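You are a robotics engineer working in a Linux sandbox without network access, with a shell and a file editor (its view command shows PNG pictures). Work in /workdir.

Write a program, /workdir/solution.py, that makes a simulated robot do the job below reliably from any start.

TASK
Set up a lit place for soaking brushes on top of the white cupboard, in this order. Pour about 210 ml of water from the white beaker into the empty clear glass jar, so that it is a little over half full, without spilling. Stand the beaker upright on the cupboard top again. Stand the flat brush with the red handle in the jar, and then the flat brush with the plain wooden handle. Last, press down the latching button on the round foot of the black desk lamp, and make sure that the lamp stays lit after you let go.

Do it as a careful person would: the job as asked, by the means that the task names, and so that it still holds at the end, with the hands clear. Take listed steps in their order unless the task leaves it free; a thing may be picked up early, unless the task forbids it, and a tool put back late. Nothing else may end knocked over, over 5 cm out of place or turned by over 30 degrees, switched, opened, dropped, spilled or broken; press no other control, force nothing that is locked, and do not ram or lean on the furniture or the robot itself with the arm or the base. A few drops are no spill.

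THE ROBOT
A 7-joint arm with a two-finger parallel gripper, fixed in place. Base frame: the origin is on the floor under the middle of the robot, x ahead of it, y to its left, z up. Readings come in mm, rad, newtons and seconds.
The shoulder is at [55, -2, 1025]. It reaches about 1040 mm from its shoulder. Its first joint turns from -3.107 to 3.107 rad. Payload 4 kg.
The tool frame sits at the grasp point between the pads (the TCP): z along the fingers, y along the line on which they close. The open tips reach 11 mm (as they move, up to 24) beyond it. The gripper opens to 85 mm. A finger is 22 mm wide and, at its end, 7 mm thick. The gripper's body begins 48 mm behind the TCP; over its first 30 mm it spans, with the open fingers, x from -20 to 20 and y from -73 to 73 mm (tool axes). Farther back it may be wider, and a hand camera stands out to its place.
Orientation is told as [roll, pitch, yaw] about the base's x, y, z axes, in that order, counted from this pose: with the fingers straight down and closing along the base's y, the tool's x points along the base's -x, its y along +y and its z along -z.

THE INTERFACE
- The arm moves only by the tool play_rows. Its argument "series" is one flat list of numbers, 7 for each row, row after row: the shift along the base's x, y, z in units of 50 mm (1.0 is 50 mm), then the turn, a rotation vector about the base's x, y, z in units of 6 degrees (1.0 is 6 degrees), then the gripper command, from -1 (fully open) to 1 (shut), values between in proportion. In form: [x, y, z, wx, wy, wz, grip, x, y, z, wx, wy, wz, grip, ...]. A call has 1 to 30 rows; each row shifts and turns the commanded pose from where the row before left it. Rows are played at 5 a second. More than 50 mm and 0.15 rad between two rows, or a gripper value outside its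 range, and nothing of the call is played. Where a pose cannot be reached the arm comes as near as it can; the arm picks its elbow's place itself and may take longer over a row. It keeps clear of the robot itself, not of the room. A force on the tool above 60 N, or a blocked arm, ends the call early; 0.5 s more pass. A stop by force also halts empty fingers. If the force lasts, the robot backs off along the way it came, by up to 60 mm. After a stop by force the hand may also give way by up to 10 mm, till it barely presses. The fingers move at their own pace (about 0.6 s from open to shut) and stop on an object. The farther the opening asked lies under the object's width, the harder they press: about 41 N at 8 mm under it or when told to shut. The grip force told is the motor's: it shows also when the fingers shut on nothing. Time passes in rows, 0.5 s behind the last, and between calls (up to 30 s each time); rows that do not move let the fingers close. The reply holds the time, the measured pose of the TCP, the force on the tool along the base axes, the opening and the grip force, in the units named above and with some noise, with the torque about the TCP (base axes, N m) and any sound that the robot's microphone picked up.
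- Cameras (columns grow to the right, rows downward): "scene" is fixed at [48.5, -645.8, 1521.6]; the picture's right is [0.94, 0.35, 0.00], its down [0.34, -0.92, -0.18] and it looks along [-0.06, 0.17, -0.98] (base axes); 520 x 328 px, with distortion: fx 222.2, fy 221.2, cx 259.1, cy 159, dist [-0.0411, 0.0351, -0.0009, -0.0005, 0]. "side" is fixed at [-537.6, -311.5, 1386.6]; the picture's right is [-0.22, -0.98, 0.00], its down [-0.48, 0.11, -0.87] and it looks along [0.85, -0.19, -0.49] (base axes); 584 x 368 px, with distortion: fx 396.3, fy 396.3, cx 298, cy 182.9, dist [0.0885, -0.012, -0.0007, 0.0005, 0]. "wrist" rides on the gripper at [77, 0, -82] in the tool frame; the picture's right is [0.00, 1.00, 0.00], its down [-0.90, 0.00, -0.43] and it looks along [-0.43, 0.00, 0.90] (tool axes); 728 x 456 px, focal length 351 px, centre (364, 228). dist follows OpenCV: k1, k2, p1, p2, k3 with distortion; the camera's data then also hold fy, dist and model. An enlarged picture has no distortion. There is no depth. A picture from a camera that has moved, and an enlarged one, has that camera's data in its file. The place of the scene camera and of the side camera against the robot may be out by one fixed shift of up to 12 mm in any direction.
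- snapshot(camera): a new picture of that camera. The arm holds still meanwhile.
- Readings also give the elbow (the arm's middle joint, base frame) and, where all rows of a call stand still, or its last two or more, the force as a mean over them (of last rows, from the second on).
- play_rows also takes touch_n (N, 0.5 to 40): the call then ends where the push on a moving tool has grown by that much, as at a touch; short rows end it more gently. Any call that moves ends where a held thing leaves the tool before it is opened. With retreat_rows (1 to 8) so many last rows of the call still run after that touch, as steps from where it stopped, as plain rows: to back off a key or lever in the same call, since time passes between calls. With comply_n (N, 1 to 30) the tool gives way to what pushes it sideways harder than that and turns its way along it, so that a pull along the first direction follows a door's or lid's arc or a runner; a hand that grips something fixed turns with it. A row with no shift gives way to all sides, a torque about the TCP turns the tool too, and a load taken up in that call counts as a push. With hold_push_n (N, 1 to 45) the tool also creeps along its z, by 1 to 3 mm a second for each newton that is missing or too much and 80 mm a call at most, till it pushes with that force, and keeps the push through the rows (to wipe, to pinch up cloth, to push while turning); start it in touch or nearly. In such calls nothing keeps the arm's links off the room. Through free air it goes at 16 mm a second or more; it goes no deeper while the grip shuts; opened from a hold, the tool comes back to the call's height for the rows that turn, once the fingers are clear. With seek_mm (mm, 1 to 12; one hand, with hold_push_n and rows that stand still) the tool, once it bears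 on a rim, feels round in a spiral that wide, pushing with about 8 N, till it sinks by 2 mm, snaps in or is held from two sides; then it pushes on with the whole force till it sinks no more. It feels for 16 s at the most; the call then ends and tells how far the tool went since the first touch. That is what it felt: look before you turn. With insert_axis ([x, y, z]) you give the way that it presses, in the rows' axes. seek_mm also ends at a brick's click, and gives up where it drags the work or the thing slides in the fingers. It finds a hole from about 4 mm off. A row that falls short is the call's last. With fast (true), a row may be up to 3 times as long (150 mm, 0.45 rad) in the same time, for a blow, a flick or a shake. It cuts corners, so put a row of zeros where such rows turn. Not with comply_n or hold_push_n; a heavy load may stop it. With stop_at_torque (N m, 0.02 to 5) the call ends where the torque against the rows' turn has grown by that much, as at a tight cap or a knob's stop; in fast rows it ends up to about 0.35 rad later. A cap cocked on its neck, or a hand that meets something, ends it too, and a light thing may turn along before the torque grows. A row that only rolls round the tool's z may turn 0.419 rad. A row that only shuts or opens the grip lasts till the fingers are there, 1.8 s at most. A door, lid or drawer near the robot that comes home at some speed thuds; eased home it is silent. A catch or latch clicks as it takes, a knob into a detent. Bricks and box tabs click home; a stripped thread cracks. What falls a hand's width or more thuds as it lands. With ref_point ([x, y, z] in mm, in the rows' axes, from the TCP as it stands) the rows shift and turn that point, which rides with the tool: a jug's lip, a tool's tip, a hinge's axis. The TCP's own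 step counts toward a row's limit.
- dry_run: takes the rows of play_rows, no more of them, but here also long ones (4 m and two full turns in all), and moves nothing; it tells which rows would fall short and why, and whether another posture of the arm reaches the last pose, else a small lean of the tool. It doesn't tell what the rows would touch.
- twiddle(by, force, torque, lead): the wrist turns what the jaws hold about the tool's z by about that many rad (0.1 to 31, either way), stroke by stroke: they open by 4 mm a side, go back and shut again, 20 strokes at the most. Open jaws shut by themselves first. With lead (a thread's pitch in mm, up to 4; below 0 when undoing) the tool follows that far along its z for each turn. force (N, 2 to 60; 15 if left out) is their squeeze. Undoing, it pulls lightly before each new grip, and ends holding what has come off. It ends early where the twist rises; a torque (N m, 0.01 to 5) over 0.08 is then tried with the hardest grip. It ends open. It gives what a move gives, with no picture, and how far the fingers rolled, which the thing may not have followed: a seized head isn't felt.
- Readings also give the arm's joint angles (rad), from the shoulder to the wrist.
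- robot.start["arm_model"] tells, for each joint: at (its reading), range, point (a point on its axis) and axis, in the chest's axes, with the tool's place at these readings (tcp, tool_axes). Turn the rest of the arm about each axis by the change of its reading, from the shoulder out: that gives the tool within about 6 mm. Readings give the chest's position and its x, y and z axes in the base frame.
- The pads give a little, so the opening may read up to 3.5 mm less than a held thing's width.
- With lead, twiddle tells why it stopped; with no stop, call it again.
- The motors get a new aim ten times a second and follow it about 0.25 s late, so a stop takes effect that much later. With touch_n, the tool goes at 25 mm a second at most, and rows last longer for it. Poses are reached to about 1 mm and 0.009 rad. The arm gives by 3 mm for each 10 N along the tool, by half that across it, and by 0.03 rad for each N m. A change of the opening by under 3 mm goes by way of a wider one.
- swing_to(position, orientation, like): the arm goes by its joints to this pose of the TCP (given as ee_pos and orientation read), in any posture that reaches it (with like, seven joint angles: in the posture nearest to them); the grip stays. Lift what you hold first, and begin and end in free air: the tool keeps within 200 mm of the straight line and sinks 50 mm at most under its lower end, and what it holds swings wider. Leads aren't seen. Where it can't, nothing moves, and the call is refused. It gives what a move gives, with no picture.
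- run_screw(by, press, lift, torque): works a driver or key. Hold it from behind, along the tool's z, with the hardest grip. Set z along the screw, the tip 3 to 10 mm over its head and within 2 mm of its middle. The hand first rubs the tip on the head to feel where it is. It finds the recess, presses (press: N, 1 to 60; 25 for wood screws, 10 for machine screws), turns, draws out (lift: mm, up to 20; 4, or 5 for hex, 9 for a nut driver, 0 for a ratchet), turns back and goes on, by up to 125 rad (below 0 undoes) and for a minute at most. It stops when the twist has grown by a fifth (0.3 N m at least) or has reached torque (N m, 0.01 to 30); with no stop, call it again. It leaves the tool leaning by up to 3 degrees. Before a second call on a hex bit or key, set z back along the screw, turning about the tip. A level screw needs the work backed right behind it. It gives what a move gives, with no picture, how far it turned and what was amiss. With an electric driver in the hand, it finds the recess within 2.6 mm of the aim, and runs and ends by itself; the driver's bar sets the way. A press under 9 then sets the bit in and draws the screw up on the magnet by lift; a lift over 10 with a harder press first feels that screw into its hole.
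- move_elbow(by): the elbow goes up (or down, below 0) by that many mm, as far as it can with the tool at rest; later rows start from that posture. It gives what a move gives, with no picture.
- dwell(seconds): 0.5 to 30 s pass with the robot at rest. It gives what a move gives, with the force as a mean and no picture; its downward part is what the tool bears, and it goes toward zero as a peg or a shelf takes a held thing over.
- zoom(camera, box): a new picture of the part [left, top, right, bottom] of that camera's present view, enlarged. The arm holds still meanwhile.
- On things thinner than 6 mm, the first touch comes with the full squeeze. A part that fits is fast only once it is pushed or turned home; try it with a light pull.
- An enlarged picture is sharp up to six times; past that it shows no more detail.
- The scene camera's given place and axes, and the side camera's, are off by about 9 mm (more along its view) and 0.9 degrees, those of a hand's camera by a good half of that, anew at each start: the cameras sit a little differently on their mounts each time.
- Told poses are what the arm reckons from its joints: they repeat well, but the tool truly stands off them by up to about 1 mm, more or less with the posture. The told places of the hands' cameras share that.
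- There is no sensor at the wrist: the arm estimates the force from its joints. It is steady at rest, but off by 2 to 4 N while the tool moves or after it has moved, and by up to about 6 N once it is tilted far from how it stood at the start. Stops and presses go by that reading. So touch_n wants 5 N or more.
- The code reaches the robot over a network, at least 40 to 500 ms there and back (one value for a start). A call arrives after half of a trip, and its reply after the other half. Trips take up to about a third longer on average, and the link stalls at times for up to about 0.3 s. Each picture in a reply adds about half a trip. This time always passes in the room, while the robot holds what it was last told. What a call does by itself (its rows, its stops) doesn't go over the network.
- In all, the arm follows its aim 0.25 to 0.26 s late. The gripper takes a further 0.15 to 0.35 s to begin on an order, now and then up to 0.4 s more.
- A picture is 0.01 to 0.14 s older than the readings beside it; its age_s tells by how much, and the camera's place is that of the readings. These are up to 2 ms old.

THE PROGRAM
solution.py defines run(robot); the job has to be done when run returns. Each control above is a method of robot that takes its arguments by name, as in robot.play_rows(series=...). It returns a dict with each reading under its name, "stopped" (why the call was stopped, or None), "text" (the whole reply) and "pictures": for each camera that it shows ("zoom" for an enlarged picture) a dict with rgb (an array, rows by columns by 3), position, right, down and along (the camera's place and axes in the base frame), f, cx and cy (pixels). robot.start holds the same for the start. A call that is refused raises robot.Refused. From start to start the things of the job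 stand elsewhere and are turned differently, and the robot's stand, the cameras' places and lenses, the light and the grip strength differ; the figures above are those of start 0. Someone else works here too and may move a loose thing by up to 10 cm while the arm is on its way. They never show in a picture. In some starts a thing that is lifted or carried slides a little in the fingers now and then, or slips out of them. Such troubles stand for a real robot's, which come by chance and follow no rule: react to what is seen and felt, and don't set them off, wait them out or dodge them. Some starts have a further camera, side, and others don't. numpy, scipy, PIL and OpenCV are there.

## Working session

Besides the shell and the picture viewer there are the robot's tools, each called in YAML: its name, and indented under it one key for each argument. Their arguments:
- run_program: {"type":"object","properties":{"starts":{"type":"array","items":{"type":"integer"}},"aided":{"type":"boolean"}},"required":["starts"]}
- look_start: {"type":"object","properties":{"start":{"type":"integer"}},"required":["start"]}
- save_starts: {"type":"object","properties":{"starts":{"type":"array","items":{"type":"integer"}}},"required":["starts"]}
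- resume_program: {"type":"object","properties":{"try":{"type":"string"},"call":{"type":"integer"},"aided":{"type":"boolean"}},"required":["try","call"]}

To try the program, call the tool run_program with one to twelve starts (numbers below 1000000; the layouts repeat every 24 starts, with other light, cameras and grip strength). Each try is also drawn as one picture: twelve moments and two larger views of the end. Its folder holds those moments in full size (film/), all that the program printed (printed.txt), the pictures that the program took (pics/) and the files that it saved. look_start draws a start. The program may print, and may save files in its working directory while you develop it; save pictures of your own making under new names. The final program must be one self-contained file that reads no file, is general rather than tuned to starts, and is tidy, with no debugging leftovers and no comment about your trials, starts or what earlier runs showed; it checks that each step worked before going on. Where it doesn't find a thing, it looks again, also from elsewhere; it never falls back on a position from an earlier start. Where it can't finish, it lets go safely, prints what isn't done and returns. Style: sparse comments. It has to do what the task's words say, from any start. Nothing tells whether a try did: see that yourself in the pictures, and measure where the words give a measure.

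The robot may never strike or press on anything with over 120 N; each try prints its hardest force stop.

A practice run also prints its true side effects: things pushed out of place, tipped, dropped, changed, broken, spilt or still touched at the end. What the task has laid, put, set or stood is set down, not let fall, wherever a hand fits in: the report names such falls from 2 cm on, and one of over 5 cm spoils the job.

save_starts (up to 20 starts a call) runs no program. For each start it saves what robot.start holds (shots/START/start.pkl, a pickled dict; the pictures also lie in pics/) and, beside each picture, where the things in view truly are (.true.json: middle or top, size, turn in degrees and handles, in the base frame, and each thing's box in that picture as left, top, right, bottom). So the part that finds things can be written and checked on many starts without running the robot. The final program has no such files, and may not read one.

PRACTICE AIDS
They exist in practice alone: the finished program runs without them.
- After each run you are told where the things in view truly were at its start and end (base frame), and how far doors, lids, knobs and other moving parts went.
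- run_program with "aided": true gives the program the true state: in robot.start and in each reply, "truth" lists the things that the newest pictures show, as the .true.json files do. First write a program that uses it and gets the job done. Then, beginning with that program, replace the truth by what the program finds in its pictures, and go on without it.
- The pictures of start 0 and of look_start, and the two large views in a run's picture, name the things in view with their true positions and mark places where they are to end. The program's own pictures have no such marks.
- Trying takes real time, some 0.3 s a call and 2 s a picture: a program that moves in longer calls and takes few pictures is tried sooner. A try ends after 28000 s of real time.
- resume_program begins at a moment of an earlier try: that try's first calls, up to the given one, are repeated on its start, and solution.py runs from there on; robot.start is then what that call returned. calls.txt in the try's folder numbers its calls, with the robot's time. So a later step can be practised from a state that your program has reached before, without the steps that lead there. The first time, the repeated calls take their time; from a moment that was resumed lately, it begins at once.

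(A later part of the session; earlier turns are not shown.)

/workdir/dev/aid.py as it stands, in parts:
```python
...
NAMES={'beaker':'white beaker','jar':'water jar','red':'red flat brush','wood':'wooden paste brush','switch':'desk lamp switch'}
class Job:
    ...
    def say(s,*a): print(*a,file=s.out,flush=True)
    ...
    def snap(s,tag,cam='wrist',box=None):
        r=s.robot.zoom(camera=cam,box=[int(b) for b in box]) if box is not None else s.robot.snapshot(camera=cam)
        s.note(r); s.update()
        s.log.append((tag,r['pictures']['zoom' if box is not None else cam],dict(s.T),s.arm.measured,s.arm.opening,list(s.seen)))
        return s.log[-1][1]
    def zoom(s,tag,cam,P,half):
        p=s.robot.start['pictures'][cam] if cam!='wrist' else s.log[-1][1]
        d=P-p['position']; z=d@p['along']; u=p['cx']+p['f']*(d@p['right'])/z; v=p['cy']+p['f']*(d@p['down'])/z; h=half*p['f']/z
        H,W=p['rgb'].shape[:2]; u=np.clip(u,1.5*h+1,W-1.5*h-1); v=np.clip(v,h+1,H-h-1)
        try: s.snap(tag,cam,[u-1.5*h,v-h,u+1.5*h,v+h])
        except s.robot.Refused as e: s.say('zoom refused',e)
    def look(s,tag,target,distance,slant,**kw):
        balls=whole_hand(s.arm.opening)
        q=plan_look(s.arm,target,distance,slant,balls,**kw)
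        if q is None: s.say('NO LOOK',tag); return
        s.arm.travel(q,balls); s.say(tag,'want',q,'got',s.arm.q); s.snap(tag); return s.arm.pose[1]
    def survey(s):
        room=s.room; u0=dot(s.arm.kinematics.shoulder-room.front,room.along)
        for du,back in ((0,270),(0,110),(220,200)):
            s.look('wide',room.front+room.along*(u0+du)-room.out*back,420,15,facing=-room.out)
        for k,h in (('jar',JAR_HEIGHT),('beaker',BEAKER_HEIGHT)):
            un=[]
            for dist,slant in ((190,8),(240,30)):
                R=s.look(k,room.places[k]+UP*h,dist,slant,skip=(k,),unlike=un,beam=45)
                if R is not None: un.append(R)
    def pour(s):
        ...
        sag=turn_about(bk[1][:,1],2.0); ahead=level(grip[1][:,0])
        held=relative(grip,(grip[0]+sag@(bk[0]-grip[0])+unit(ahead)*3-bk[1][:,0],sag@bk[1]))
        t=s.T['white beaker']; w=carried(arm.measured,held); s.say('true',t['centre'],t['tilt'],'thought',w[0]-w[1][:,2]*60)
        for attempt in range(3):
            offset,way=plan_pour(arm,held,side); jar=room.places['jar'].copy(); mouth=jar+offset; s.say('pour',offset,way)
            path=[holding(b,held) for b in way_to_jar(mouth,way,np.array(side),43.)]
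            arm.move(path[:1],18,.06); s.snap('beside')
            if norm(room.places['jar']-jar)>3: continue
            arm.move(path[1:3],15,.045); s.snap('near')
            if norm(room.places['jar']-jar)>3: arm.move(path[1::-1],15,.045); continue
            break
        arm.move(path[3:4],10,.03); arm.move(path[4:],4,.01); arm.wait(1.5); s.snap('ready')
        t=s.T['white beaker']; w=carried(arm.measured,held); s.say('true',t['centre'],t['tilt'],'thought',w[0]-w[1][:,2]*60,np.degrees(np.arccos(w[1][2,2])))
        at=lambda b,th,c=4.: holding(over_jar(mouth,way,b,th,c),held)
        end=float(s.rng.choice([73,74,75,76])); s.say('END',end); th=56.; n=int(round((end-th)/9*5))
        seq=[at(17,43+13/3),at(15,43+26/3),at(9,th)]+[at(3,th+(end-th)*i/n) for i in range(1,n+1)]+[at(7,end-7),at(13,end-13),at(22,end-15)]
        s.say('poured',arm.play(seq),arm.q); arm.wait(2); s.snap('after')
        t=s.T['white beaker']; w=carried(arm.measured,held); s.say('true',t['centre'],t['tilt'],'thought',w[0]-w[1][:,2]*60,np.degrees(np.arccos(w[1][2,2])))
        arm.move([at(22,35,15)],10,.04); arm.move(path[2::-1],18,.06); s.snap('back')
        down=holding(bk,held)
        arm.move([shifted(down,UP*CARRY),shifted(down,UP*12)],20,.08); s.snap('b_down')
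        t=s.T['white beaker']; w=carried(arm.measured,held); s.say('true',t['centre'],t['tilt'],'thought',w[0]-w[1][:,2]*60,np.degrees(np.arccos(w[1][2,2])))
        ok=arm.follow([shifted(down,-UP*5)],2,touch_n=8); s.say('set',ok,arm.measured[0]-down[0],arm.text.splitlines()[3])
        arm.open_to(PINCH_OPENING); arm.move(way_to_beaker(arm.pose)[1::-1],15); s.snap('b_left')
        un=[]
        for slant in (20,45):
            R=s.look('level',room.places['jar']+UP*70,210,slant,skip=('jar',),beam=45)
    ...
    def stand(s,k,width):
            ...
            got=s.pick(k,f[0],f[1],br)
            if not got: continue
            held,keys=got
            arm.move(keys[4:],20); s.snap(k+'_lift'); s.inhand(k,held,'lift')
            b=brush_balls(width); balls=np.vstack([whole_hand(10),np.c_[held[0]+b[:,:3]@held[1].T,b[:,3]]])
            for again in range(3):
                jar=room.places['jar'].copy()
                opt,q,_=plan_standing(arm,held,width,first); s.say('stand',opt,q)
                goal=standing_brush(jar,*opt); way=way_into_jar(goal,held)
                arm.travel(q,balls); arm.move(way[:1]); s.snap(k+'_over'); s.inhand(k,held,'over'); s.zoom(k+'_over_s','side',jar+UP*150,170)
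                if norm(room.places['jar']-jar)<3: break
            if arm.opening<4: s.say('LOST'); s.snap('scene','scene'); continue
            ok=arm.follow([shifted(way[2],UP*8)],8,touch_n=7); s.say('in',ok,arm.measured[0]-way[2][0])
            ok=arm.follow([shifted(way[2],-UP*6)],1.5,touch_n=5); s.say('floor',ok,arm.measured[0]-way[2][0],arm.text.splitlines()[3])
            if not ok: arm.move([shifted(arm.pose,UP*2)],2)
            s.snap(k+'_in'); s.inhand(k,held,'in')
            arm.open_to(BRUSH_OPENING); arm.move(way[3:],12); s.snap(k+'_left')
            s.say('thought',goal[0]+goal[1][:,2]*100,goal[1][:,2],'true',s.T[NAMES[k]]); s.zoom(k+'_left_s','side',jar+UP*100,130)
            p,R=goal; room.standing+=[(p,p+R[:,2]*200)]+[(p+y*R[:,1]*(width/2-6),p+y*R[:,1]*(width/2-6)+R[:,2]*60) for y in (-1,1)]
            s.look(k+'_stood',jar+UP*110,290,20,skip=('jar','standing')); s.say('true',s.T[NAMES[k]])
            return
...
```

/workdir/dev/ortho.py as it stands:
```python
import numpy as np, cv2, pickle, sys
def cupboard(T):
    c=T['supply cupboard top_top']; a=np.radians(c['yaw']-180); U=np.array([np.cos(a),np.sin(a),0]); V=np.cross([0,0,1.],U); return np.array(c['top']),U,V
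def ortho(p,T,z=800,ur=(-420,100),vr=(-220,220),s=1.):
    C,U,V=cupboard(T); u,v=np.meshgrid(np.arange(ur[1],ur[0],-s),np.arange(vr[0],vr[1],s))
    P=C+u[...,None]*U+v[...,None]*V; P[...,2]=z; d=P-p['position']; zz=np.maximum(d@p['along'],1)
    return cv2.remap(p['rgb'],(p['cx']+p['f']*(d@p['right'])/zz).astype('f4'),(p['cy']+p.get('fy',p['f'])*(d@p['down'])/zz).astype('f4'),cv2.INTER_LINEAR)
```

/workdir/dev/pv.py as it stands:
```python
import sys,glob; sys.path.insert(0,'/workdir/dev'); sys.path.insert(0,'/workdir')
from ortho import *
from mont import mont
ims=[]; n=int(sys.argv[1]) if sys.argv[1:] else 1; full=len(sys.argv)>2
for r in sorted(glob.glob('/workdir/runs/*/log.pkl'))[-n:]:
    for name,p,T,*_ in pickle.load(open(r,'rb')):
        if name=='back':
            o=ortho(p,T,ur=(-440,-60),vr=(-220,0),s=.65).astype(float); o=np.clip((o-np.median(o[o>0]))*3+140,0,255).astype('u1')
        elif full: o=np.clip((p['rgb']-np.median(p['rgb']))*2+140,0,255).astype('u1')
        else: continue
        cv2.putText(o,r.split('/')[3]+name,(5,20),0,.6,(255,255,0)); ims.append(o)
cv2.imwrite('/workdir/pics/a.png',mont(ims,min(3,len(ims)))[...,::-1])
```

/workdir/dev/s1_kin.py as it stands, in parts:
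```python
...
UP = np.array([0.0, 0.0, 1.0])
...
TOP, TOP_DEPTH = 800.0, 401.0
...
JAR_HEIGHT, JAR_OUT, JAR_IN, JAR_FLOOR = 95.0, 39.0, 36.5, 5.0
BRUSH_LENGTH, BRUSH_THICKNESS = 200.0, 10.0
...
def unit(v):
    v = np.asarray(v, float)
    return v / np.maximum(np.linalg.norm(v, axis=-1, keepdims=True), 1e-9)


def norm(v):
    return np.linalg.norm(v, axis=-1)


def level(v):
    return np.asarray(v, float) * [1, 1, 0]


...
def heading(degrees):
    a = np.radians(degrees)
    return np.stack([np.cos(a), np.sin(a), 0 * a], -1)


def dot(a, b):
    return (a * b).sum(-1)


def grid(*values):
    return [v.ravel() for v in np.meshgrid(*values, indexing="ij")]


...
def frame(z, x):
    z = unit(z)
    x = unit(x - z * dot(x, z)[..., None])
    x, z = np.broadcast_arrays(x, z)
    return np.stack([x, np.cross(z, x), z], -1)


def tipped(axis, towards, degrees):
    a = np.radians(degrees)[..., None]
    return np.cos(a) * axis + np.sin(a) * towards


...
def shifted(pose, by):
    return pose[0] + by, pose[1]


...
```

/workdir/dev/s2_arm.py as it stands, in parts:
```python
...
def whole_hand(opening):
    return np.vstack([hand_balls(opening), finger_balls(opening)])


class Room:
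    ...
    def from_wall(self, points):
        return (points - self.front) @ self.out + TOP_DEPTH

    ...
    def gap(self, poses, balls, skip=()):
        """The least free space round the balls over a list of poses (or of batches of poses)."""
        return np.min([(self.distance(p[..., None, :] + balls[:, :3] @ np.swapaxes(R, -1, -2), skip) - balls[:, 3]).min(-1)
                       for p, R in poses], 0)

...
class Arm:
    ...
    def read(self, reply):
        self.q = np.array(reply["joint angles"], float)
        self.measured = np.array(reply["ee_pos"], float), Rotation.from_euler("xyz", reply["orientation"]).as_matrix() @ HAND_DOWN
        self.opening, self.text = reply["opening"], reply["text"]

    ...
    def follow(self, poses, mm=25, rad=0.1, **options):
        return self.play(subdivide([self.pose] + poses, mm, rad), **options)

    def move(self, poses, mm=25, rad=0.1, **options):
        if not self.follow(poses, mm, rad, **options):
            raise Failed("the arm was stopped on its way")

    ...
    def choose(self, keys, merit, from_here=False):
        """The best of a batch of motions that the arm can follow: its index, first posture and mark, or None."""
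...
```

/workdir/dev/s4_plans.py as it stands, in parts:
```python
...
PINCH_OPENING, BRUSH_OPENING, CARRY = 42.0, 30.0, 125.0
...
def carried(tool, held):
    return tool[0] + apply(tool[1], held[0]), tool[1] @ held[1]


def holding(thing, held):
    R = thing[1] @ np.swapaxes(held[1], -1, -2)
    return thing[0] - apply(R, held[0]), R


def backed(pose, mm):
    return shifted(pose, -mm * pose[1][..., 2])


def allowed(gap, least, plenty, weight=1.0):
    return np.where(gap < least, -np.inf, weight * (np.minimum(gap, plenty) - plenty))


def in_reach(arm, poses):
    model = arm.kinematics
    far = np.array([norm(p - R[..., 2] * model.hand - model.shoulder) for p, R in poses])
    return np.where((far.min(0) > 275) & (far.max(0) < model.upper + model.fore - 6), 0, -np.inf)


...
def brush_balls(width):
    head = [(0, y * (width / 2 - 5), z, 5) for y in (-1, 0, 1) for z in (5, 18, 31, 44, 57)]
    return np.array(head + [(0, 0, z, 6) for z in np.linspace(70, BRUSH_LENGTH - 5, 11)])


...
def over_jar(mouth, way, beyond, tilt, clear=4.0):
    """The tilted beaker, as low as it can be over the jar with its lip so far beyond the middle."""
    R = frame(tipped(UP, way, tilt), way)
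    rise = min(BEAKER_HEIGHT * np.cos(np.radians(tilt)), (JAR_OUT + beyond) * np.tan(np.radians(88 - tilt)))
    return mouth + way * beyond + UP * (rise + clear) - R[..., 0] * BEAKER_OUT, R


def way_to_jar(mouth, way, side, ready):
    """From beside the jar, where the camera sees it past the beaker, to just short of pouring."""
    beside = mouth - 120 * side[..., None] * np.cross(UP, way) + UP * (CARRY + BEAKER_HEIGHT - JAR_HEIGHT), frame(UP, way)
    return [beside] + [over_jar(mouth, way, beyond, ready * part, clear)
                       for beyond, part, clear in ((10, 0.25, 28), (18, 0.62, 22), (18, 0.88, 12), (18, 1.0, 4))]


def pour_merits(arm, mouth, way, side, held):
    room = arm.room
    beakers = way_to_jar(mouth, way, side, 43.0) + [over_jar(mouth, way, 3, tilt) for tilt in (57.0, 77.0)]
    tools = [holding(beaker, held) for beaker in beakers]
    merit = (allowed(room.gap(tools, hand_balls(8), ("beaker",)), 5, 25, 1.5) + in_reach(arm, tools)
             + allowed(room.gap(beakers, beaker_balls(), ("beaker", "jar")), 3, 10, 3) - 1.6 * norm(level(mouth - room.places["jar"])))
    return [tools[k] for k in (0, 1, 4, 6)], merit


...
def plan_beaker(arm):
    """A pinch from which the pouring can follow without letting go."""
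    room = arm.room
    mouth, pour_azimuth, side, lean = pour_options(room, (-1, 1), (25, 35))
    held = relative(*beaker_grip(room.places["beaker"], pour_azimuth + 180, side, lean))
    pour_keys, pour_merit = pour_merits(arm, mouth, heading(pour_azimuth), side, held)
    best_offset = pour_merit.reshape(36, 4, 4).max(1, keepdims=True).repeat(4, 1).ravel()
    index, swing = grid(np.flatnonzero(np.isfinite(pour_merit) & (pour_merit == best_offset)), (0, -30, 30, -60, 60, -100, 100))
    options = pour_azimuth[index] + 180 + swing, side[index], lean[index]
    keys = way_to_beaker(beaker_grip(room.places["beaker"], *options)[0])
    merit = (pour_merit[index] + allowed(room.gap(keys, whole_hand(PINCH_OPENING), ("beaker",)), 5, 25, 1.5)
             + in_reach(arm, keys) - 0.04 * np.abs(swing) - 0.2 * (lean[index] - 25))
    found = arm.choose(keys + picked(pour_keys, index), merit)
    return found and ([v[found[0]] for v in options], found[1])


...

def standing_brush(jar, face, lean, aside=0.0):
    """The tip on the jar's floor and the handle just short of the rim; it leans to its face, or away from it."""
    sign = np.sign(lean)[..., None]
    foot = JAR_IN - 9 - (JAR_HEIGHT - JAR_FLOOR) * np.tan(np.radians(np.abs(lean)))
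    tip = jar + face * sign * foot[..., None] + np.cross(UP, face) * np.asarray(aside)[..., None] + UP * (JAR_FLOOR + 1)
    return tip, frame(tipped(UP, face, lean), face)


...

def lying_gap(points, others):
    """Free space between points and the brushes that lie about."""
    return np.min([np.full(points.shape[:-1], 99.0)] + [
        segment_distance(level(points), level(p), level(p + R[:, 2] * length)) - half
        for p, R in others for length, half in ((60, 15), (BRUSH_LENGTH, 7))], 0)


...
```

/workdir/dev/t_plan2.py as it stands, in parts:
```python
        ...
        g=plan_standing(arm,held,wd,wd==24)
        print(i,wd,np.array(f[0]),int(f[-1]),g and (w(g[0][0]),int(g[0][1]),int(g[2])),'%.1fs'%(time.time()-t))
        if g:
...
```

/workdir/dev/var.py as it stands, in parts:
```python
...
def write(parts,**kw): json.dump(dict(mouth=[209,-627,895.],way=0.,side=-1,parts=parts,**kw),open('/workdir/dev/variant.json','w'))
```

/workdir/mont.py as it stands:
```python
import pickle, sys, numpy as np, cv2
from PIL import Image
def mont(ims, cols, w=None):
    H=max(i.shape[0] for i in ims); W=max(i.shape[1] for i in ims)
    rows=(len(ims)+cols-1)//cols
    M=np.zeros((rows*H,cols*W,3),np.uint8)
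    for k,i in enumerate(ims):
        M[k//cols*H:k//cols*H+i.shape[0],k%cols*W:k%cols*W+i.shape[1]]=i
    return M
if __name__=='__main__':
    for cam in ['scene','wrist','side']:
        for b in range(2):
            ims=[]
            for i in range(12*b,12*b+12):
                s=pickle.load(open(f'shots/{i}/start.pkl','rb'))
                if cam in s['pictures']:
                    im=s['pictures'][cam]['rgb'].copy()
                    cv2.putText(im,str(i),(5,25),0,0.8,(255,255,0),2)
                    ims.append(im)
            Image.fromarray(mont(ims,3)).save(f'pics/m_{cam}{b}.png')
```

resume_program:
  try: "011_start8"
  call: 34
  aided: true

```text
start 8: the program ran to its end; ended at 68 s after 10 calls; force stops 0; side effects: beaker is still touched; picture: runs/015_start8/film.png
truly, at the start (base frame, mm): white beaker middle [62.0, -482.0, 860.0], turned 166.0 degrees; water jar middle [209.0, -627.0, 847.0], turned -168.0 degrees; supply cupboard top top [400.0, -498.0, 800.0], turned 180.0 degrees; red flat brush middle [466.0, -481.0, 805.0], turned -71.0 degrees; water jar top [209.0, -627.0, 805.0], turned -168.0 degrees; wooden paste brush middle [349.0, -590.0, 805.0], turned -80.0 degrees; desk lamp switch middle [603.0, -558.0, 822.0], slid to -0.0 (shut 0.0, open 2.0); paint rag middle [275.0, -434.0, 801.0], its own corners [[171.0, -332.0, 801.0], [170.0, -527.0, 801.0], [367.0, -529.0, 801.0], [368.0, -335.0, 802.0]], 100% lying open
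truly, at the end (base frame, mm): white beaker middle [207.0, -505.0, 985.0], turned 135.0 degrees; water jar middle [209.0, -627.0, 847.0], turned -168.0 degrees; supply cupboard top top [400.0, -498.0, 800.0], turned 180.0 degrees; red flat brush middle [466.0, -481.0, 805.0], turned -71.0 degrees; water jar top [209.0, -627.0, 805.0], turned -168.0 degrees; wooden paste brush middle [349.0, -590.0, 805.0], turned -80.0 degrees; desk lamp switch middle [603.0, -558.0, 822.0], slid to -0.0 (shut 0.0, open 2.0); paint rag middle [275.0, -434.0, 801.0], its own corners [[171.0, -332.0, 801.0], [170.0, -527.0, 801.0], [367.0, -529.0, 801.0], [368.0, -335.0, 802.0]], 100% lying open
truly, parts that move: desk lamp switch slides from 0 (shut) to 2 (open) mm: -0 at the start, -0 to -0 on the way, -0 at the end
True clock: 52.8
True clock: 58.5
```

```bash
cd /workdir && python3 dev/pv.py 3 f
```

```text
(no output)
```

View /workdir/pics/a.png

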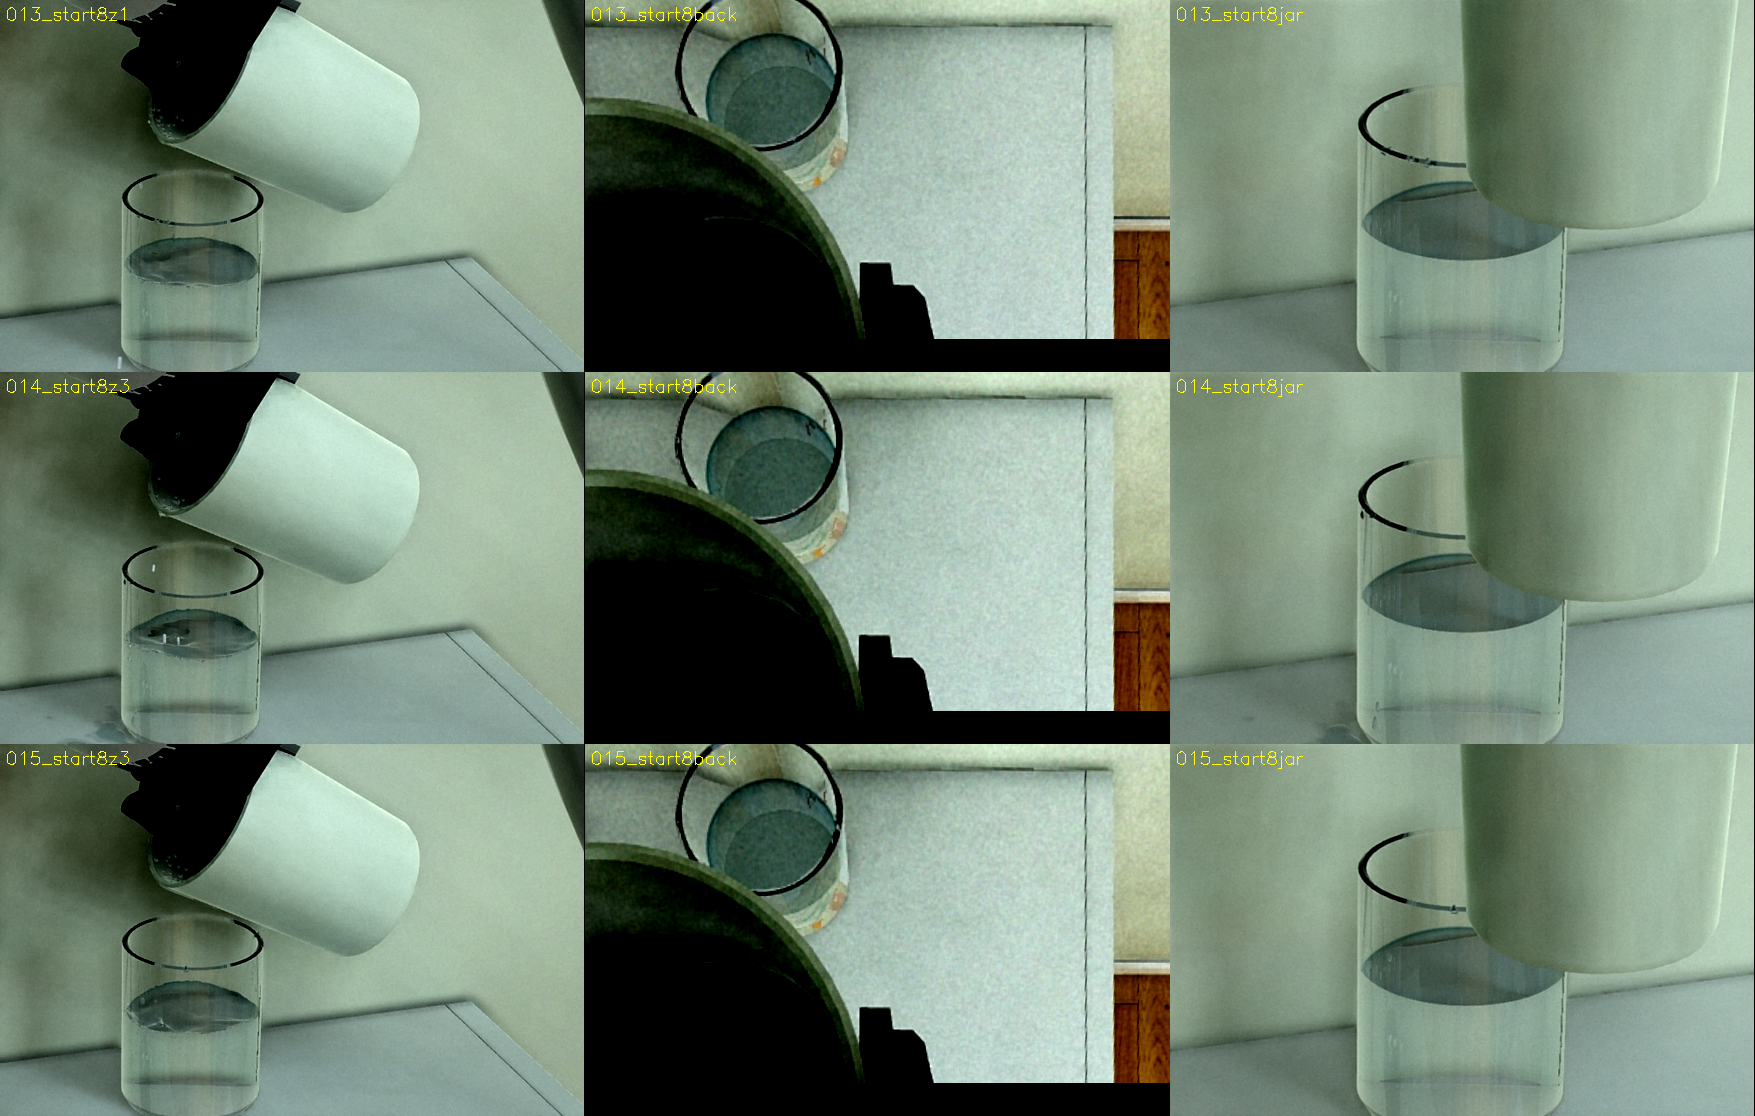

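```bash
cd /workdir && python3 - <<'E'
s=open('dev/s4_plans.py').read()
a=s.index('def standing_brush'); b=s.index('def lying_gap')
s=s[:a]+'''def standing_brush(jar, azimuth, lean, twist, width):
    """The tip on the jar's floor and the handle just short of the rim; twist turns the flat side from the leaning way."""
    way = heading(azimuth)
    R = frame(tipped(UP, way, lean), heading(azimuth + twist))
    foot = JAR_IN - 9 - (JAR_HEIGHT - JAR_FLOOR) * np.tan(np.radians(lean))
    rise = JAR_FLOOR + BRUSH_THICKNESS / 2 * np.abs(R[..., 2, 0]) + width / 2 * np.abs(R[..., 2, 1])
    return jar + way * foot[..., None] + UP * rise[..., None], R


def way_into_jar(jar, brush, held):
    down, way = holding(brush, held), unit(level(brush[1][..., 2]))
    entry = way * np.maximum(dot(jar - brush[0], way), 0)[..., None]
    return [shifted(down, entry + UP * (JAR_HEIGHT + 30)), shifted(down, entry + UP * (JAR_HEIGHT - 15)), down,
            backed(down, 45), shifted(backed(down, 70), UP * 60)]


def standing_options(arm, held, width, leans):
    room, jar, balls = arm.room, arm.room.places["jar"], brush_balls(width)
    *options, twist, back = grid(np.arange(0, 360, 15), leans, (0, -25, 25, -45, 45), (0, 180))
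    options.append(twist + back)
    brush = standing_brush(jar, *options, width)
    keys = way_into_jar(jar, brush, held)
    points = brush[0][:, None] + balls[:, :3] @ brush[1].swapaxes(1, 2)
    inside = np.where(points[..., 2] < TOP + JAR_HEIGHT, JAR_IN - norm(level(points - jar)) - balls[:, 3], 9).min(1)
    brushes = [carried(key, held) for key in keys[:3]]
    merit = (allowed(room.gap(keys, whole_hand(BRUSH_OPENING)), 4, 20, 1.5) + in_reach(arm, keys) + allowed(inside, 1, 3, 2)
             + allowed(room.gap(brushes, balls, ("jar", "top", "standing")), 3, 12, 1.5) - 0.15 * np.abs(twist))
    return options, keys, merit


def plan_standing(arm, held, width, first):
    """The first brush is leant as it will come to rest; the second goes in steeply at the opposite side."""
    room = arm.room
    options, keys, merit = standing_options(arm, held, width, (28, 20, 12) if first else (9,))
    way = heading(options[0])
    if first:
        second = standing_options(arm, held, 30, (9,))[2].reshape(24, -1).max(1)
        at_rest = room.from_wall(room.places["jar"] + way * 92)
        merit += np.maximum(second, -40)[(options[0] // 15 + 12) % 24] + 0.5 * (options[1] - 28) + 0.3 * np.minimum(at_rest, 0)
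    for a, b in room.standing:
        merit += allowed(-dot(way, unit(level(b - a))), 0.45, 1, 50)
    found = arm.choose(keys, merit)
    return found and ([v[found[0]] for v in options], *found[1:])


'''+s[b:]
s=s.replace("for beyond, part, clear in ((10, 0.25, 28), (18, 0.62, 22), (18, 0.88, 12), (18, 1.0, 4))]","for beyond, part, clear in ((8, 0.25, 28), (8, 0.62, 24), (8, 0.88, 14), (8, 1.0, 4))]")
s=s.replace("[over_jar(mouth, way, 3, tilt) for tilt in (57.0, 77.0)]","[over_jar(mouth, way, 0, tilt) for tilt in (60.0, 76.0)]")
s=s.replace('''    return found and ([v[found[0]] for v in options], found[1])
''','''    return found and ([v[found[0]] for v in options], *found[1:])
''')
s=s.replace('''def pour_merits(''','''def pouring(mouth, way, onset, end):
    """One pose a row. The flow begins and ends briskly, since a trickle runs back along the outer wall."""
    jump = min(13.0, 0.6 * (end - onset))
    rows = [(8, onset - 1), (8, onset + 0.35 * jump), (6, onset + 0.77 * jump), (3, onset + jump)]
    rows += [(0, tilt) for tilt in np.linspace(onset + jump, end, max(2, round((end - onset - jump) / 1.8) + 1))[1:]]
    return [over_jar(mouth, way, *row) for row in rows + [(3, end - 7), (8, end - 13), (14, end - 15)]]


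def pour_merits(''')
open('dev/s4_plans.py','w').write(s)

s=open('dev/aid.py').read()
s=s.replace("((0,270),(0,110),(220,200))","((30,330),(60,170),(260,250))")
a=s.index("        end=float(s.rng"); b=s.index("        s.say('poured'")
s=s[:a]+"        end=float(s.rng.choice([73.5,74,74.5])); s.say('END',end)\n        seq=[holding(b,held) for b in pouring(mouth,way,48.,end)]\n"+s[b:]
s=s.replace("arm.move([at(22,35,15)],10,.04)","arm.move([at(12,35,18)],10,.04)")
s=s.replace("goal=standing_brush(jar,*opt); way=way_into_jar(goal,held)","goal=standing_brush(jar,*opt,width); way=way_into_jar(jar,goal,held)")
s=s.replace("ok=arm.follow([shifted(way[2],UP*8)],8,touch_n=7)","ok=arm.follow([way[1],shifted(way[2],UP*8)],8,touch_n=7)")
s=s.replace("p,R=goal; room.standing+=[(p,p+R[:,2]*200)]+[(p+y*R[:,1]*(width/2-6),p+y*R[:,1]*(width/2-6)+R[:,2]*60) for y in (-1,1)]",
 "t=s.T[NAMES[k]]; m=-heading(t['yaw'])*np.cos(np.radians(t['tilt']))+UP*np.sin(np.radians(t['tilt'])); room.standing.append((t['centre']-100*m,t['centre']+100*m))")
s=s.replace("s.zoom(k+'_over_s','side',jar+UP*150,170)","pass")
s=s.replace("s.look(k+'_stood',jar+UP*110,290,20,skip=('jar','standing'))","s.look(k+'_stood',jar+UP*120,310,35,skip=('jar','standing'))")
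s=s.replace("s.snap('near')","s.snap('near') if attempt else 0")
open('dev/aid.py','w').write(s)
s=open('dev/t_plan2.py').read()
a=s.index("        print(i,wd,np.array(f[0])")
s=s[:a]+'''        print(i,wd,np.array(f[0]),int(f[-1]),g and (w(heading(g[0][0])),int(g[0][1]),int(g[0][2]),int(g[2])),'%.1fs'%(time.time()-t))
        if g:
            b=standing_brush(room.places['jar'],g[0][0],np.array(35.),0,wd); room.standing+=[(b[0],b[0]+b[1][:,2]*200)]
'''
open('dev/t_plan2.py','w').write(s)
E
python3 dev/t_plan2.py | grep -v relay | paste - -
```

```text
0 24 [130   0  -8   1] -49 (30, 28, 135, -18) 0.3s	0 30 [150  30   0   1] -18 (-149, 9, 205, -7) 0.3s
1 24 [150  10  -8   1] -34 (30, 28, 135, -11) 0.4s	1 30 [150  30   0   1] -19 (-150, 9, 205, -7) 0.3s
2 24 [150   0   8   1] -31 (-149, 28, 180, -4) 0.4s	2 30 [150  20   0   1] -11 (30, 9, 0, -6) 0.6s
3 24 [150  20   0   1] -14 (60, 20, 0, -8) 0.5s	3 30 [130   0   0   1] -47 (-120, 9, 225, -41) 0.1s
4 24 [160  20  -8   1] -27 (-15, 28, 155, -7) 0.6s	4 30 [150  20   0   1] -11 (150, 9, 0, -6) 0.5s
5 24 [150   0  -8   1] -29 (-165, 28, 180, -4) 0.3s	5 30 [150  10   8   1] -29 (15, 9, 25, -8) 0.2s
6 24 [150  20   0   1] -16 (-180, 28, 205, -11) 0.6s	6 30 [150  10   0   1] -26 (15, 9, 25, -10) 0.2s
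7 24 [150  20   0   1] -7 (-135, 28, 180, -3) 0.6s	7 30 [150  20   0   1] -11 (30, 9, 0, -7) 0.7s
8 24 [150  20   0   1] -14 (60, 20, 0, -9) 0.6s	8 30 [150  30   0   1] -19 (-120, 9, 155, -7) 0.3s
9 24 [150  20   0   1] -15 (-135, 28, 180, -7) 0.3s	9 30 [150  10   0   1] -20 (30, 9, 25, -10) 0.7s
10 24 [150  10   0   1] -23 (150, 28, 205, -8) 1.4s	10 30 [130   0   0   1] -45 (-15, 9, 45, -23) 0.1s
11 24 [150  10   0   1] -13 (-149, 28, 180, -3) 0.4s	11 30 [150  20   0   1] -11 (45, 9, 0, -6) 0.3s
12 24 [150  20   0   1] -22 (-180, 28, 205, -11) 1.1s	12 30 [150   0   0   1] -33 (15, 9, 45, -17) 0.2s
13 24 [150  10   0   1] -14 (-165, 28, 180, -4) 0.4s	13 30 [160  20   0   1] -23 (30, 9, 0, -9) 0.2s
14 24 [150  20   0   1] -11 (-135, 28, 180, -2) 0.3s	14 30 [150  20  -8   1] -40 (30, 9, 0, -6) 0.2s
15 24 [150  20   0   1] -15 (-45, 28, 180, -3) 0.3s	15 30 [150  20   0   1] -10 (135, 9, 0, -5) 0.6s
16 24 [150  10   0   1] -18 (165, 28, 205, -8) 0.5s	16 30 [150  20   0   1] -14 (0, 9, 25, -10) 0.7s
17 24 [150  20   0   1] -20 (-180, 28, 205, -12) 0.5s	17 30 [130   0   0   1] -40 (0, 9, 45, -17) 0.1s
18 24 [150  20   0   1] -11 (-135, 20, 180, -7) 0.4s	18 30 [150  20   0   1] -10 (45, 9, 0, -5) 0.1s
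19 24 [130   0  -8   1] -46 (0, 28, 155, -14) 0.3s	19 30 [150  20   0   1] -13 (165, 9, 0, -8) 0.3s
20 24 [150  30   0   1] -29 (-15, 28, 155, -6) 0.4s	20 30 [150  20   0   1] -13 (150, 9, 0, -8) 0.7s
21 24 [150  20   0   1] -9 (-135, 28, 180, -3) 0.3s	21 30 [150  20   0   1] -18 (60, 9, -25, -11) 0.2s
22 24 [150  10  -8   1] -23 (-150, 28, 180, -4) 0.4s	22 30 [150  10   0   1] -22 (45, 9, 0, -11) 0.2s
23 24 [150  10   0   1] -26 (165, 28, 205, -11) 0.5s	23 30 [150  20  -8   1] -33 (15, 9, 25, -15) 0.3s
```

```bash
cd /workdir && cat dev/s1_kin.py dev/s2_arm.py dev/s4_plans.py dev/aid.py > solution.py && python3 -c "import solution"
```

```text
(no output)
```

run_program:
  starts: [96,100,102,109,112,113]
  aided: true

```text
start 96: the program ran to its end; ended at 124 s after 65 calls; force stops 0; side effects: none; picture: runs/016_start96/film.png
truly, at the start (base frame, mm): white beaker middle [29.0, -477.0, 860.0], turned -25.0 degrees; water jar middle [243.0, -741.0, 847.0], turned -20.0 degrees; supply cupboard top top [350.0, -598.0, 800.0], turned -180.0 degrees; red flat brush middle [429.0, -552.0, 805.0], turned 89.0 degrees; water jar top [243.0, -741.0, 805.0], turned -20.0 degrees; wooden paste brush middle [341.0, -625.0, 805.0], turned -81.0 degrees; desk lamp switch middle [553.0, -658.0, 822.0], slid to -0.0 (shut 0.0, open 2.0)
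truly, at the end (base frame, mm): white beaker middle [30.0, -475.0, 860.0], turned -22.0 degrees; water jar middle [243.0, -741.0, 847.0], turned -20.0 degrees; supply cupboard top top [350.0, -598.0, 800.0], turned -180.0 degrees; red flat brush middle [430.0, -552.0, 805.0], turned 89.0 degrees; water jar top [243.0, -741.0, 805.0], turned -20.0 degrees; wooden paste brush middle [341.0, -625.0, 805.0], turned -81.0 degrees; desk lamp switch middle [553.0, -658.0, 822.0], slid to -0.0 (shut 0.0, open 2.0); desk lamp middle [600.0, -586.0, 1028.0], turned 180.0 degrees; paint rag middle [225.0, -534.0, 801.0], its own corners [[121.0, -432.0, 801.0], [120.0, -627.0, 801.0], [317.0, -630.0, 802.0], [318.0, -435.0, 802.0]], 100% lying open; left supply cupboard door middle [549.0, -387.0, 541.0], turned to 0.0 degrees (shut 0.0, open 108.0); right supply cupboard door middle [151.0, -387.0, 541.0], turned to 0.0 degrees (shut 0.0, open 108.0)
truly, parts that move: desk lamp switch slides from 0 (shut) to 2 (open) mm: -0 at the start, -0 to -0 on the way, -0 at the end; right supply cupboard door turns from 0 (shut) to 108 (open) degrees: 0 at the start, 0 to 0 on the way, 0 at the end; left supply cupboard door turns from 0 (shut) to 108 (open) degrees: 0 at the start, 0 to 0 on the way, 0 at the end
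Traceback (most recent call last):
  File "solution.py", line 829, in run
    j.survey(); j.pour(); j.stand('red',24); j.stand('wood',30); j.light()
                          ~~~~~~~^^^^^^^^^^
  File "solution.py", line 792, in stand
    got=s.pick(k,f[0],f[1],br)
  File "solution.py", line 773, in pick
    arm.move(keys[3:4],8); s.snap(k+'_low'); s.inhand(k,held,'low')
    ~~~~~~~~^^^^^^^^^^^^^
  File "solution.py", line 289, in move
    raise Failed("the arm was stopped on its way")
<run_path>.Failed: the arm was stopped on its way
 e: [0.02, 0.17, -0.13]
opening: 0.0
gripper_force: 16.6
joint angles: [-1.056, 1.038, 0.024, 0.84, -0.148, 1.194, -0.471]
elbow: [233.9, -318.0, 1238.1]
joints allow a turn about the tool's z of: [2.793, -3.84]
chest position: [0.1, 0.2, 1024.8]
chest axes: [[1.0, 0.0, 0.0], [0.0, 1.0, 0.0], [0.0, 0.0, 1.0]]
stopped in row 3: the held thing left the tool; the commanded pose is now the measured one

start 100: the program ran to its end; ended at 107 s after 73 calls; force stops 0; side effects: none; picture: runs/016_start100/film.png
truly, at the start (base frame, mm): white beaker middle [67.0, -451.0, 860.0], turned 47.0 degrees; water jar middle [145.0, -621.0, 847.0], turned 152.0 degrees; supply cupboard top top [400.0, -498.0, 800.0], turned 180.0 degrees; red flat brush middle [471.0, -467.0, 805.0], turned 109.0 degrees; water jar top [145.0, -621.0, 805.0], turned 152.0 degrees; wooden paste brush middle [366.0, -640.0, 805.0], turned 10.0 degrees; desk lamp switch middle [603.0, -558.0, 822.0], slid to -0.0 (shut 0.0, open 2.0); paint rag middle [275.0, -434.0, 801.0], its own corners [[171.0, -332.0, 801.0], [170.0, -527.0, 801.0], [366.0, -529.0, 802.0], [368.0, -335.0, 802.0]], 100% lying open
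truly, at the end (base frame, mm): white beaker middle [64.0, -452.0, 860.0], turned 44.0 degrees; water jar middle [145.0, -621.0, 847.0], turned 152.0 degrees; supply cupboard top top [400.0, -498.0, 800.0], turned 180.0 degrees; red flat brush middle [505.0, -419.0, 805.0], turned 101.0 degrees; water jar top [145.0, -621.0, 805.0], turned 152.0 degrees; wooden paste brush middle [366.0, -640.0, 805.0], turned 10.0 degrees; desk lamp switch middle [603.0, -558.0, 822.0], slid to -0.0 (shut 0.0, open 2.0); desk lamp middle [650.0, -486.0, 1028.0], turned 180.0 degrees; paint rag middle [275.0, -434.0, 801.0], its own corners [[171.0, -332.0, 801.0], [170.0, -527.0, 801.0], [366.0, -529.0, 802.0], [368.0, -335.0, 802.0]], 100% lying open; left supply cupboard door middle [599.0, -287.0, 541.0], turned to 0.0 degrees (shut 0.0, open 108.0); right supply cupboard door middle [201.0, -287.0, 541.0], turned to 0.0 degrees (shut 0.0, open 108.0)
truly, parts that move: desk lamp switch slides from 0 (shut) to 2 (open) mm: -0 at the start, -0 to -0 on the way, -0 at the end; right supply cupboard door turns from 0 (shut) to 108 (open) degrees: 0 at the start, 0 to 0 on the way, 0 at the end; left supply cupboard door turns from 0 (shut) to 108 (open) degrees: 0 at the start, 0 to 0 on the way, 0 at the end
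Traceback (most recent call last):
  File "solution.py", line 829, in run
    j.survey(); j.pour(); j.stand('red',24); j.stand('wood',30); j.light()
                          ~~~~~~~^^^^^^^^^^
  File "solution.py", line 784, in stand
    got=s.pick(k,opt,q,br)
  File "solution.py", line 773, in pick
    arm.move(keys[3:4],8); s.snap(k+'_low'); s.inhand(k,held,'low')
    ~~~~~~~~^^^^^^^^^^^^^
  File "solution.py", line 289, in move
    raise Failed("the arm was stopped on its way")
<run_path>.Failed: the arm was stopped on its way
  [-0.05, -0.17, 0.06]
opening: 0.0
gripper_force: 26.3
joint angles: [-0.702, 0.712, 0.047, 1.567, 0.03, 0.567, -0.686]
elbow: [266.9, -182.1, 1343.1]
joints allow a turn about the tool's z of: [3.142, -4.538]
chest position: [-0.1, 0.0, 1024.8]
chest axes: [[1.0, 0.0, 0.0], [0.0, 1.0, 0.0], [0.0, 0.0, 1.0]]
stopped in row 3: the held thing left the tool; the commanded pose is now the measured one

start 102: the program ran to its end; ended at 241 s after 134 calls; force stops 0; side effects: none; picture: runs/016_start102/film.png
truly, at the start (base frame, mm): white beaker middle [392.0, -419.0, 860.0], turned -11.0 degrees; water jar middle [537.0, -529.0, 847.0], turned 51.0 degrees; supply cupboard top top [635.0, -211.0, 800.0], turned -135.0 degrees; red flat brush middle [608.0, -85.0, 805.0], turned -45.0 degrees; water jar top [537.0, -529.0, 805.0], turned 51.0 degrees; wooden paste brush middle [578.0, -125.0, 805.0], turned 137.0 degrees; desk lamp switch middle [821.0, -109.0, 822.0], slid to -0.0 (shut 0.0, open 2.0); paint rag middle [502.0, -254.0, 801.0], its own corners [[356.0, -255.0, 801.0], [493.0, -394.0, 801.0], [634.0, -257.0, 802.0], [498.0, -118.0, 802.0]], 100% lying open
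truly, at the end (base frame, mm): white beaker middle [392.0, -423.0, 860.0], turned -17.0 degrees; water jar middle [537.0, -529.0, 847.0], turned 51.0 degrees; supply cupboard top top [635.0, -211.0, 800.0], turned -135.0 degrees; red flat brush middle [560.0, -513.0, 892.0], turned -130.0 degrees; water jar top [537.0, -529.0, 805.0], turned 51.0 degrees; wooden paste brush middle [507.0, -539.0, 904.0], turned 16.0 degrees; desk lamp switch middle [821.0, -109.0, 822.0], slid to -0.0 (shut 0.0, open 2.0); paint rag middle [502.0, -254.0, 801.0], its own corners [[356.0, -255.0, 801.0], [493.0, -394.0, 801.0], [634.0, -257.0, 802.0], [498.0, -118.0, 802.0]], 100% lying open
truly, parts that move: desk lamp switch slides from 0 (shut) to 2 (open) mm: -0 at the start, -0 to 2 on the way, -0 at the end; left supply cupboard door turns from 0 (shut) to 108 (open) degrees: 0 at the start, 0 to 0 on the way, 0 at the end; right supply cupboard door turns from 0 (shut) to 108 (open) degrees: 0 at the start, 0 to 0 on the way, 0 at the end

start 109: the program ran to its end; ended at 281 s after 152 calls; force stops 0; side effects: none; picture: runs/016_start109/film.png
truly, at the start (base frame, mm): white beaker middle [192.0, -228.0, 860.0], turned -79.0 degrees; water jar middle [324.0, -392.0, 847.0], turned -79.0 degrees; supply cupboard top top [529.0, -105.0, 800.0], turned -135.0 degrees; red flat brush middle [561.0, -6.0, 805.0], turned 145.0 degrees; water jar top [324.0, -392.0, 805.0], turned -79.0 degrees; wooden paste brush middle [595.0, -233.0, 805.0], turned -124.0 degrees; desk lamp switch middle [715.0, -3.0, 822.0], slid to -0.0 (shut 0.0, open 2.0); paint rag middle [396.0, -148.0, 801.0], its own corners [[249.0, -149.0, 801.0], [387.0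, -288.0, 801.0], [527.0, -150.0, 802.0], [391.0, -12.0, 802.0]], 100% lying open
truly, at the end (base frame, mm): white beaker middle [194.0, -229.0, 860.0], turned -76.0 degrees; water jar middle [324.0, -392.0, 847.0], turned -79.0 degrees; supply cupboard top top [529.0, -105.0, 800.0], turned -135.0 degrees; red flat brush middle [306.0, -412.0, 891.0], turned 57.0 degrees; water jar top [324.0, -392.0, 805.0], turned -79.0 degrees; wooden paste brush middle [354.0, -380.0, 904.0], turned -153.0 degrees; desk lamp switch middle [715.0, -3.0, 822.0], slid to -0.0 (shut 0.0, open 2.0); paint rag middle [396.0, -148.0, 801.0], its own corners [[249.0, -149.0, 801.0], [387.0, -288.0, 801.0], [527.0, -150.0, 802.0], [391.0, -12.0, 802.0]], 100% lying open
truly, parts that move: desk lamp switch slides from 0 (shut) to 2 (open) mm: -0 at the start, -0 to 1.6 on the way, -0 at the end; right supply cupboard door turns from 0 (shut) to 108 (open) degrees: 0 at the start, 0 to 0 on the way, 0 at the end; left supply cupboard door turns from 0 (shut) to 108 (open) degrees: 0 at the start, 0 to 0 on the way, 0 at the end

start 112: the program ran to its end; ended at 157 s after 94 calls; force stops 0; side effects: none; picture: runs/016_start112/film.png
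truly, at the start (base frame, mm): white beaker middle [258.0, -269.0, 860.0], turned -3.0 degrees; water jar middle [407.0, -479.0, 847.0], turned 123.0 degrees; supply cupboard top top [564.0, -140.0, 800.0], turned -135.0 degrees; red flat brush middle [588.0, -54.0, 805.0], turned 116.0 degrees; water jar top [407.0, -479.0, 805.0], turned 123.0 degrees; wooden paste brush middle [553.0, -350.0, 805.0], turned -168.0 degrees; desk lamp switch middle [750.0, -38.0, 822.0], slid to -0.0 (shut 0.0, open 2.0)
truly, at the end (base frame, mm): white beaker middle [258.0, -272.0, 860.0], turned -5.0 degrees; water jar middle [407.0, -479.0, 847.0], turned 123.0 degrees; supply cupboard top top [564.0, -140.0, 800.0], turned -135.0 degrees; red flat brush middle [384.0, -487.0, 886.0], turned 16.0 degrees; water jar top [407.0, -479.0, 805.0], turned 123.0 degrees; wooden paste brush middle [553.0, -350.0, 805.0], turned -168.0 degrees; desk lamp switch middle [750.0, -38.0, 822.0], slid to -0.0 (shut 0.0, open 2.0); paint rag middle [431.0, -183.0, 801.0], its own corners [[285.0, -184.0, 801.0], [422.0, -323.0, 801.0], [563.0, -186.0, 802.0], [427.0, -47.0, 802.0]], 100% lying open; desk lamp middle [732.0, 46.0, 1028.0], turned -135.0 degrees
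truly, parts that move: desk lamp switch slides from 0 (shut) to 2 (open) mm: -0 at the start, -0 to -0 on the way, -0 at the end; right supply cupboard door turns from 0 (shut) to 108 (open) degrees: 0 at the start, 0 to 0 on the way, 0 at the end; left supply cupboard door turns from 0 (shut) to 108 (open) degrees: 0 at the start, 0 to 0 on the way, 0 at the end
Traceback (most recent call last):
  File "solution.py", line 829, in run
    j.survey(); j.pour(); j.stand('red',24); j.stand('wood',30); j.light()
                                             ~~~~~~~^^^^^^^^^^^
  File "solution.py", line 784, in stand
    got=s.pick(k,opt,q,br)
  File "solution.py", line 773, in pick
    arm.move(keys[3:4],8); s.snap(k+'_low'); s.inhand(k,held,'low')
    ~~~~~~~~^^^^^^^^^^^^^
  File "solution.py", line 289, in move
    raise Failed("the arm was stopped on its way")
<run_path>.Failed: the arm was stopped on its way
 : [-0.08, 0.08, -0.1]
opening: 0.0
gripper_force: 28.3
joint angles: [-0.545, 0.792, 0.068, 1.372, 0.066, 0.88, -2.382]
elbow: [313.9, -159.9, 1320.0]
joints allow a turn about the tool's z of: [1.396, -6.109]
chest position: [0.1, -0.1, 1024.6]
chest axes: [[1.0, 0.0, 0.0], [0.0, 1.0, 0.0], [0.0, 0.0, 1.0]]
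stopped in row 3: the held thing left the tool; the commanded pose is now the measured one

start 113: the program ran to its end; ended at 253 s after 148 calls; force stops 0; side effects: none; picture: runs/016_start113/film.png
truly, at the start (base frame, mm): white beaker middle [407.0, -493.0, 860.0], turned 171.0 degrees; water jar middle [594.0, -476.0, 847.0], turned 11.0 degrees; supply cupboard top top [600.0, -246.0, 800.0], turned -135.0 degrees; red flat brush middle [682.0, -211.0, 805.0], turned -28.0 degrees; water jar top [594.0, -476.0, 805.0], turned 11.0 degrees; wooden paste brush middle [612.0, -294.0, 805.0], turned 141.0 degrees; desk lamp switch middle [786.0, -144.0, 822.0], slid to -0.0 (shut 0.0, open 2.0)
truly, at the end (base frame, mm): white beaker middle [408.0, -491.0, 860.0], turned 173.0 degrees; water jar middle [594.0, -476.0, 847.0], turned 11.0 degrees; supply cupboard top top [600.0, -246.0, 800.0], turned -135.0 degrees; red flat brush middle [583.0, -500.0, 889.0], turned 54.0 degrees; water jar top [594.0, -476.0, 805.0], turned 11.0 degrees; wooden paste brush middle [581.0, -490.0, 892.0], turned 69.0 degrees; desk lamp switch middle [786.0, -144.0, 822.0], slid to -0.0 (shut 0.0, open 2.0); paint rag middle [467.0, -289.0, 801.0], its own corners [[321.0, -290.0, 801.0], [457.0, -429.0, 801.0], [598.0, -292.0, 802.0], [463.0, -153.0, 802.0]], 100% lying open
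truly, parts that move: desk lamp switch slides from 0 (shut) to 2 (open) mm: -0 at the start, -0 to 1.6 on the way, -0 at the end; right supply cupboard door turns from 0 (shut) to 108 (open) degrees: 0 at the start, 0 to 0 on the way, 0 at the end; left supply cupboard door turns from 0 (shut) to 108 (open) degrees: 0 at the start, 0 to 0 on the way, 0 at the end
```

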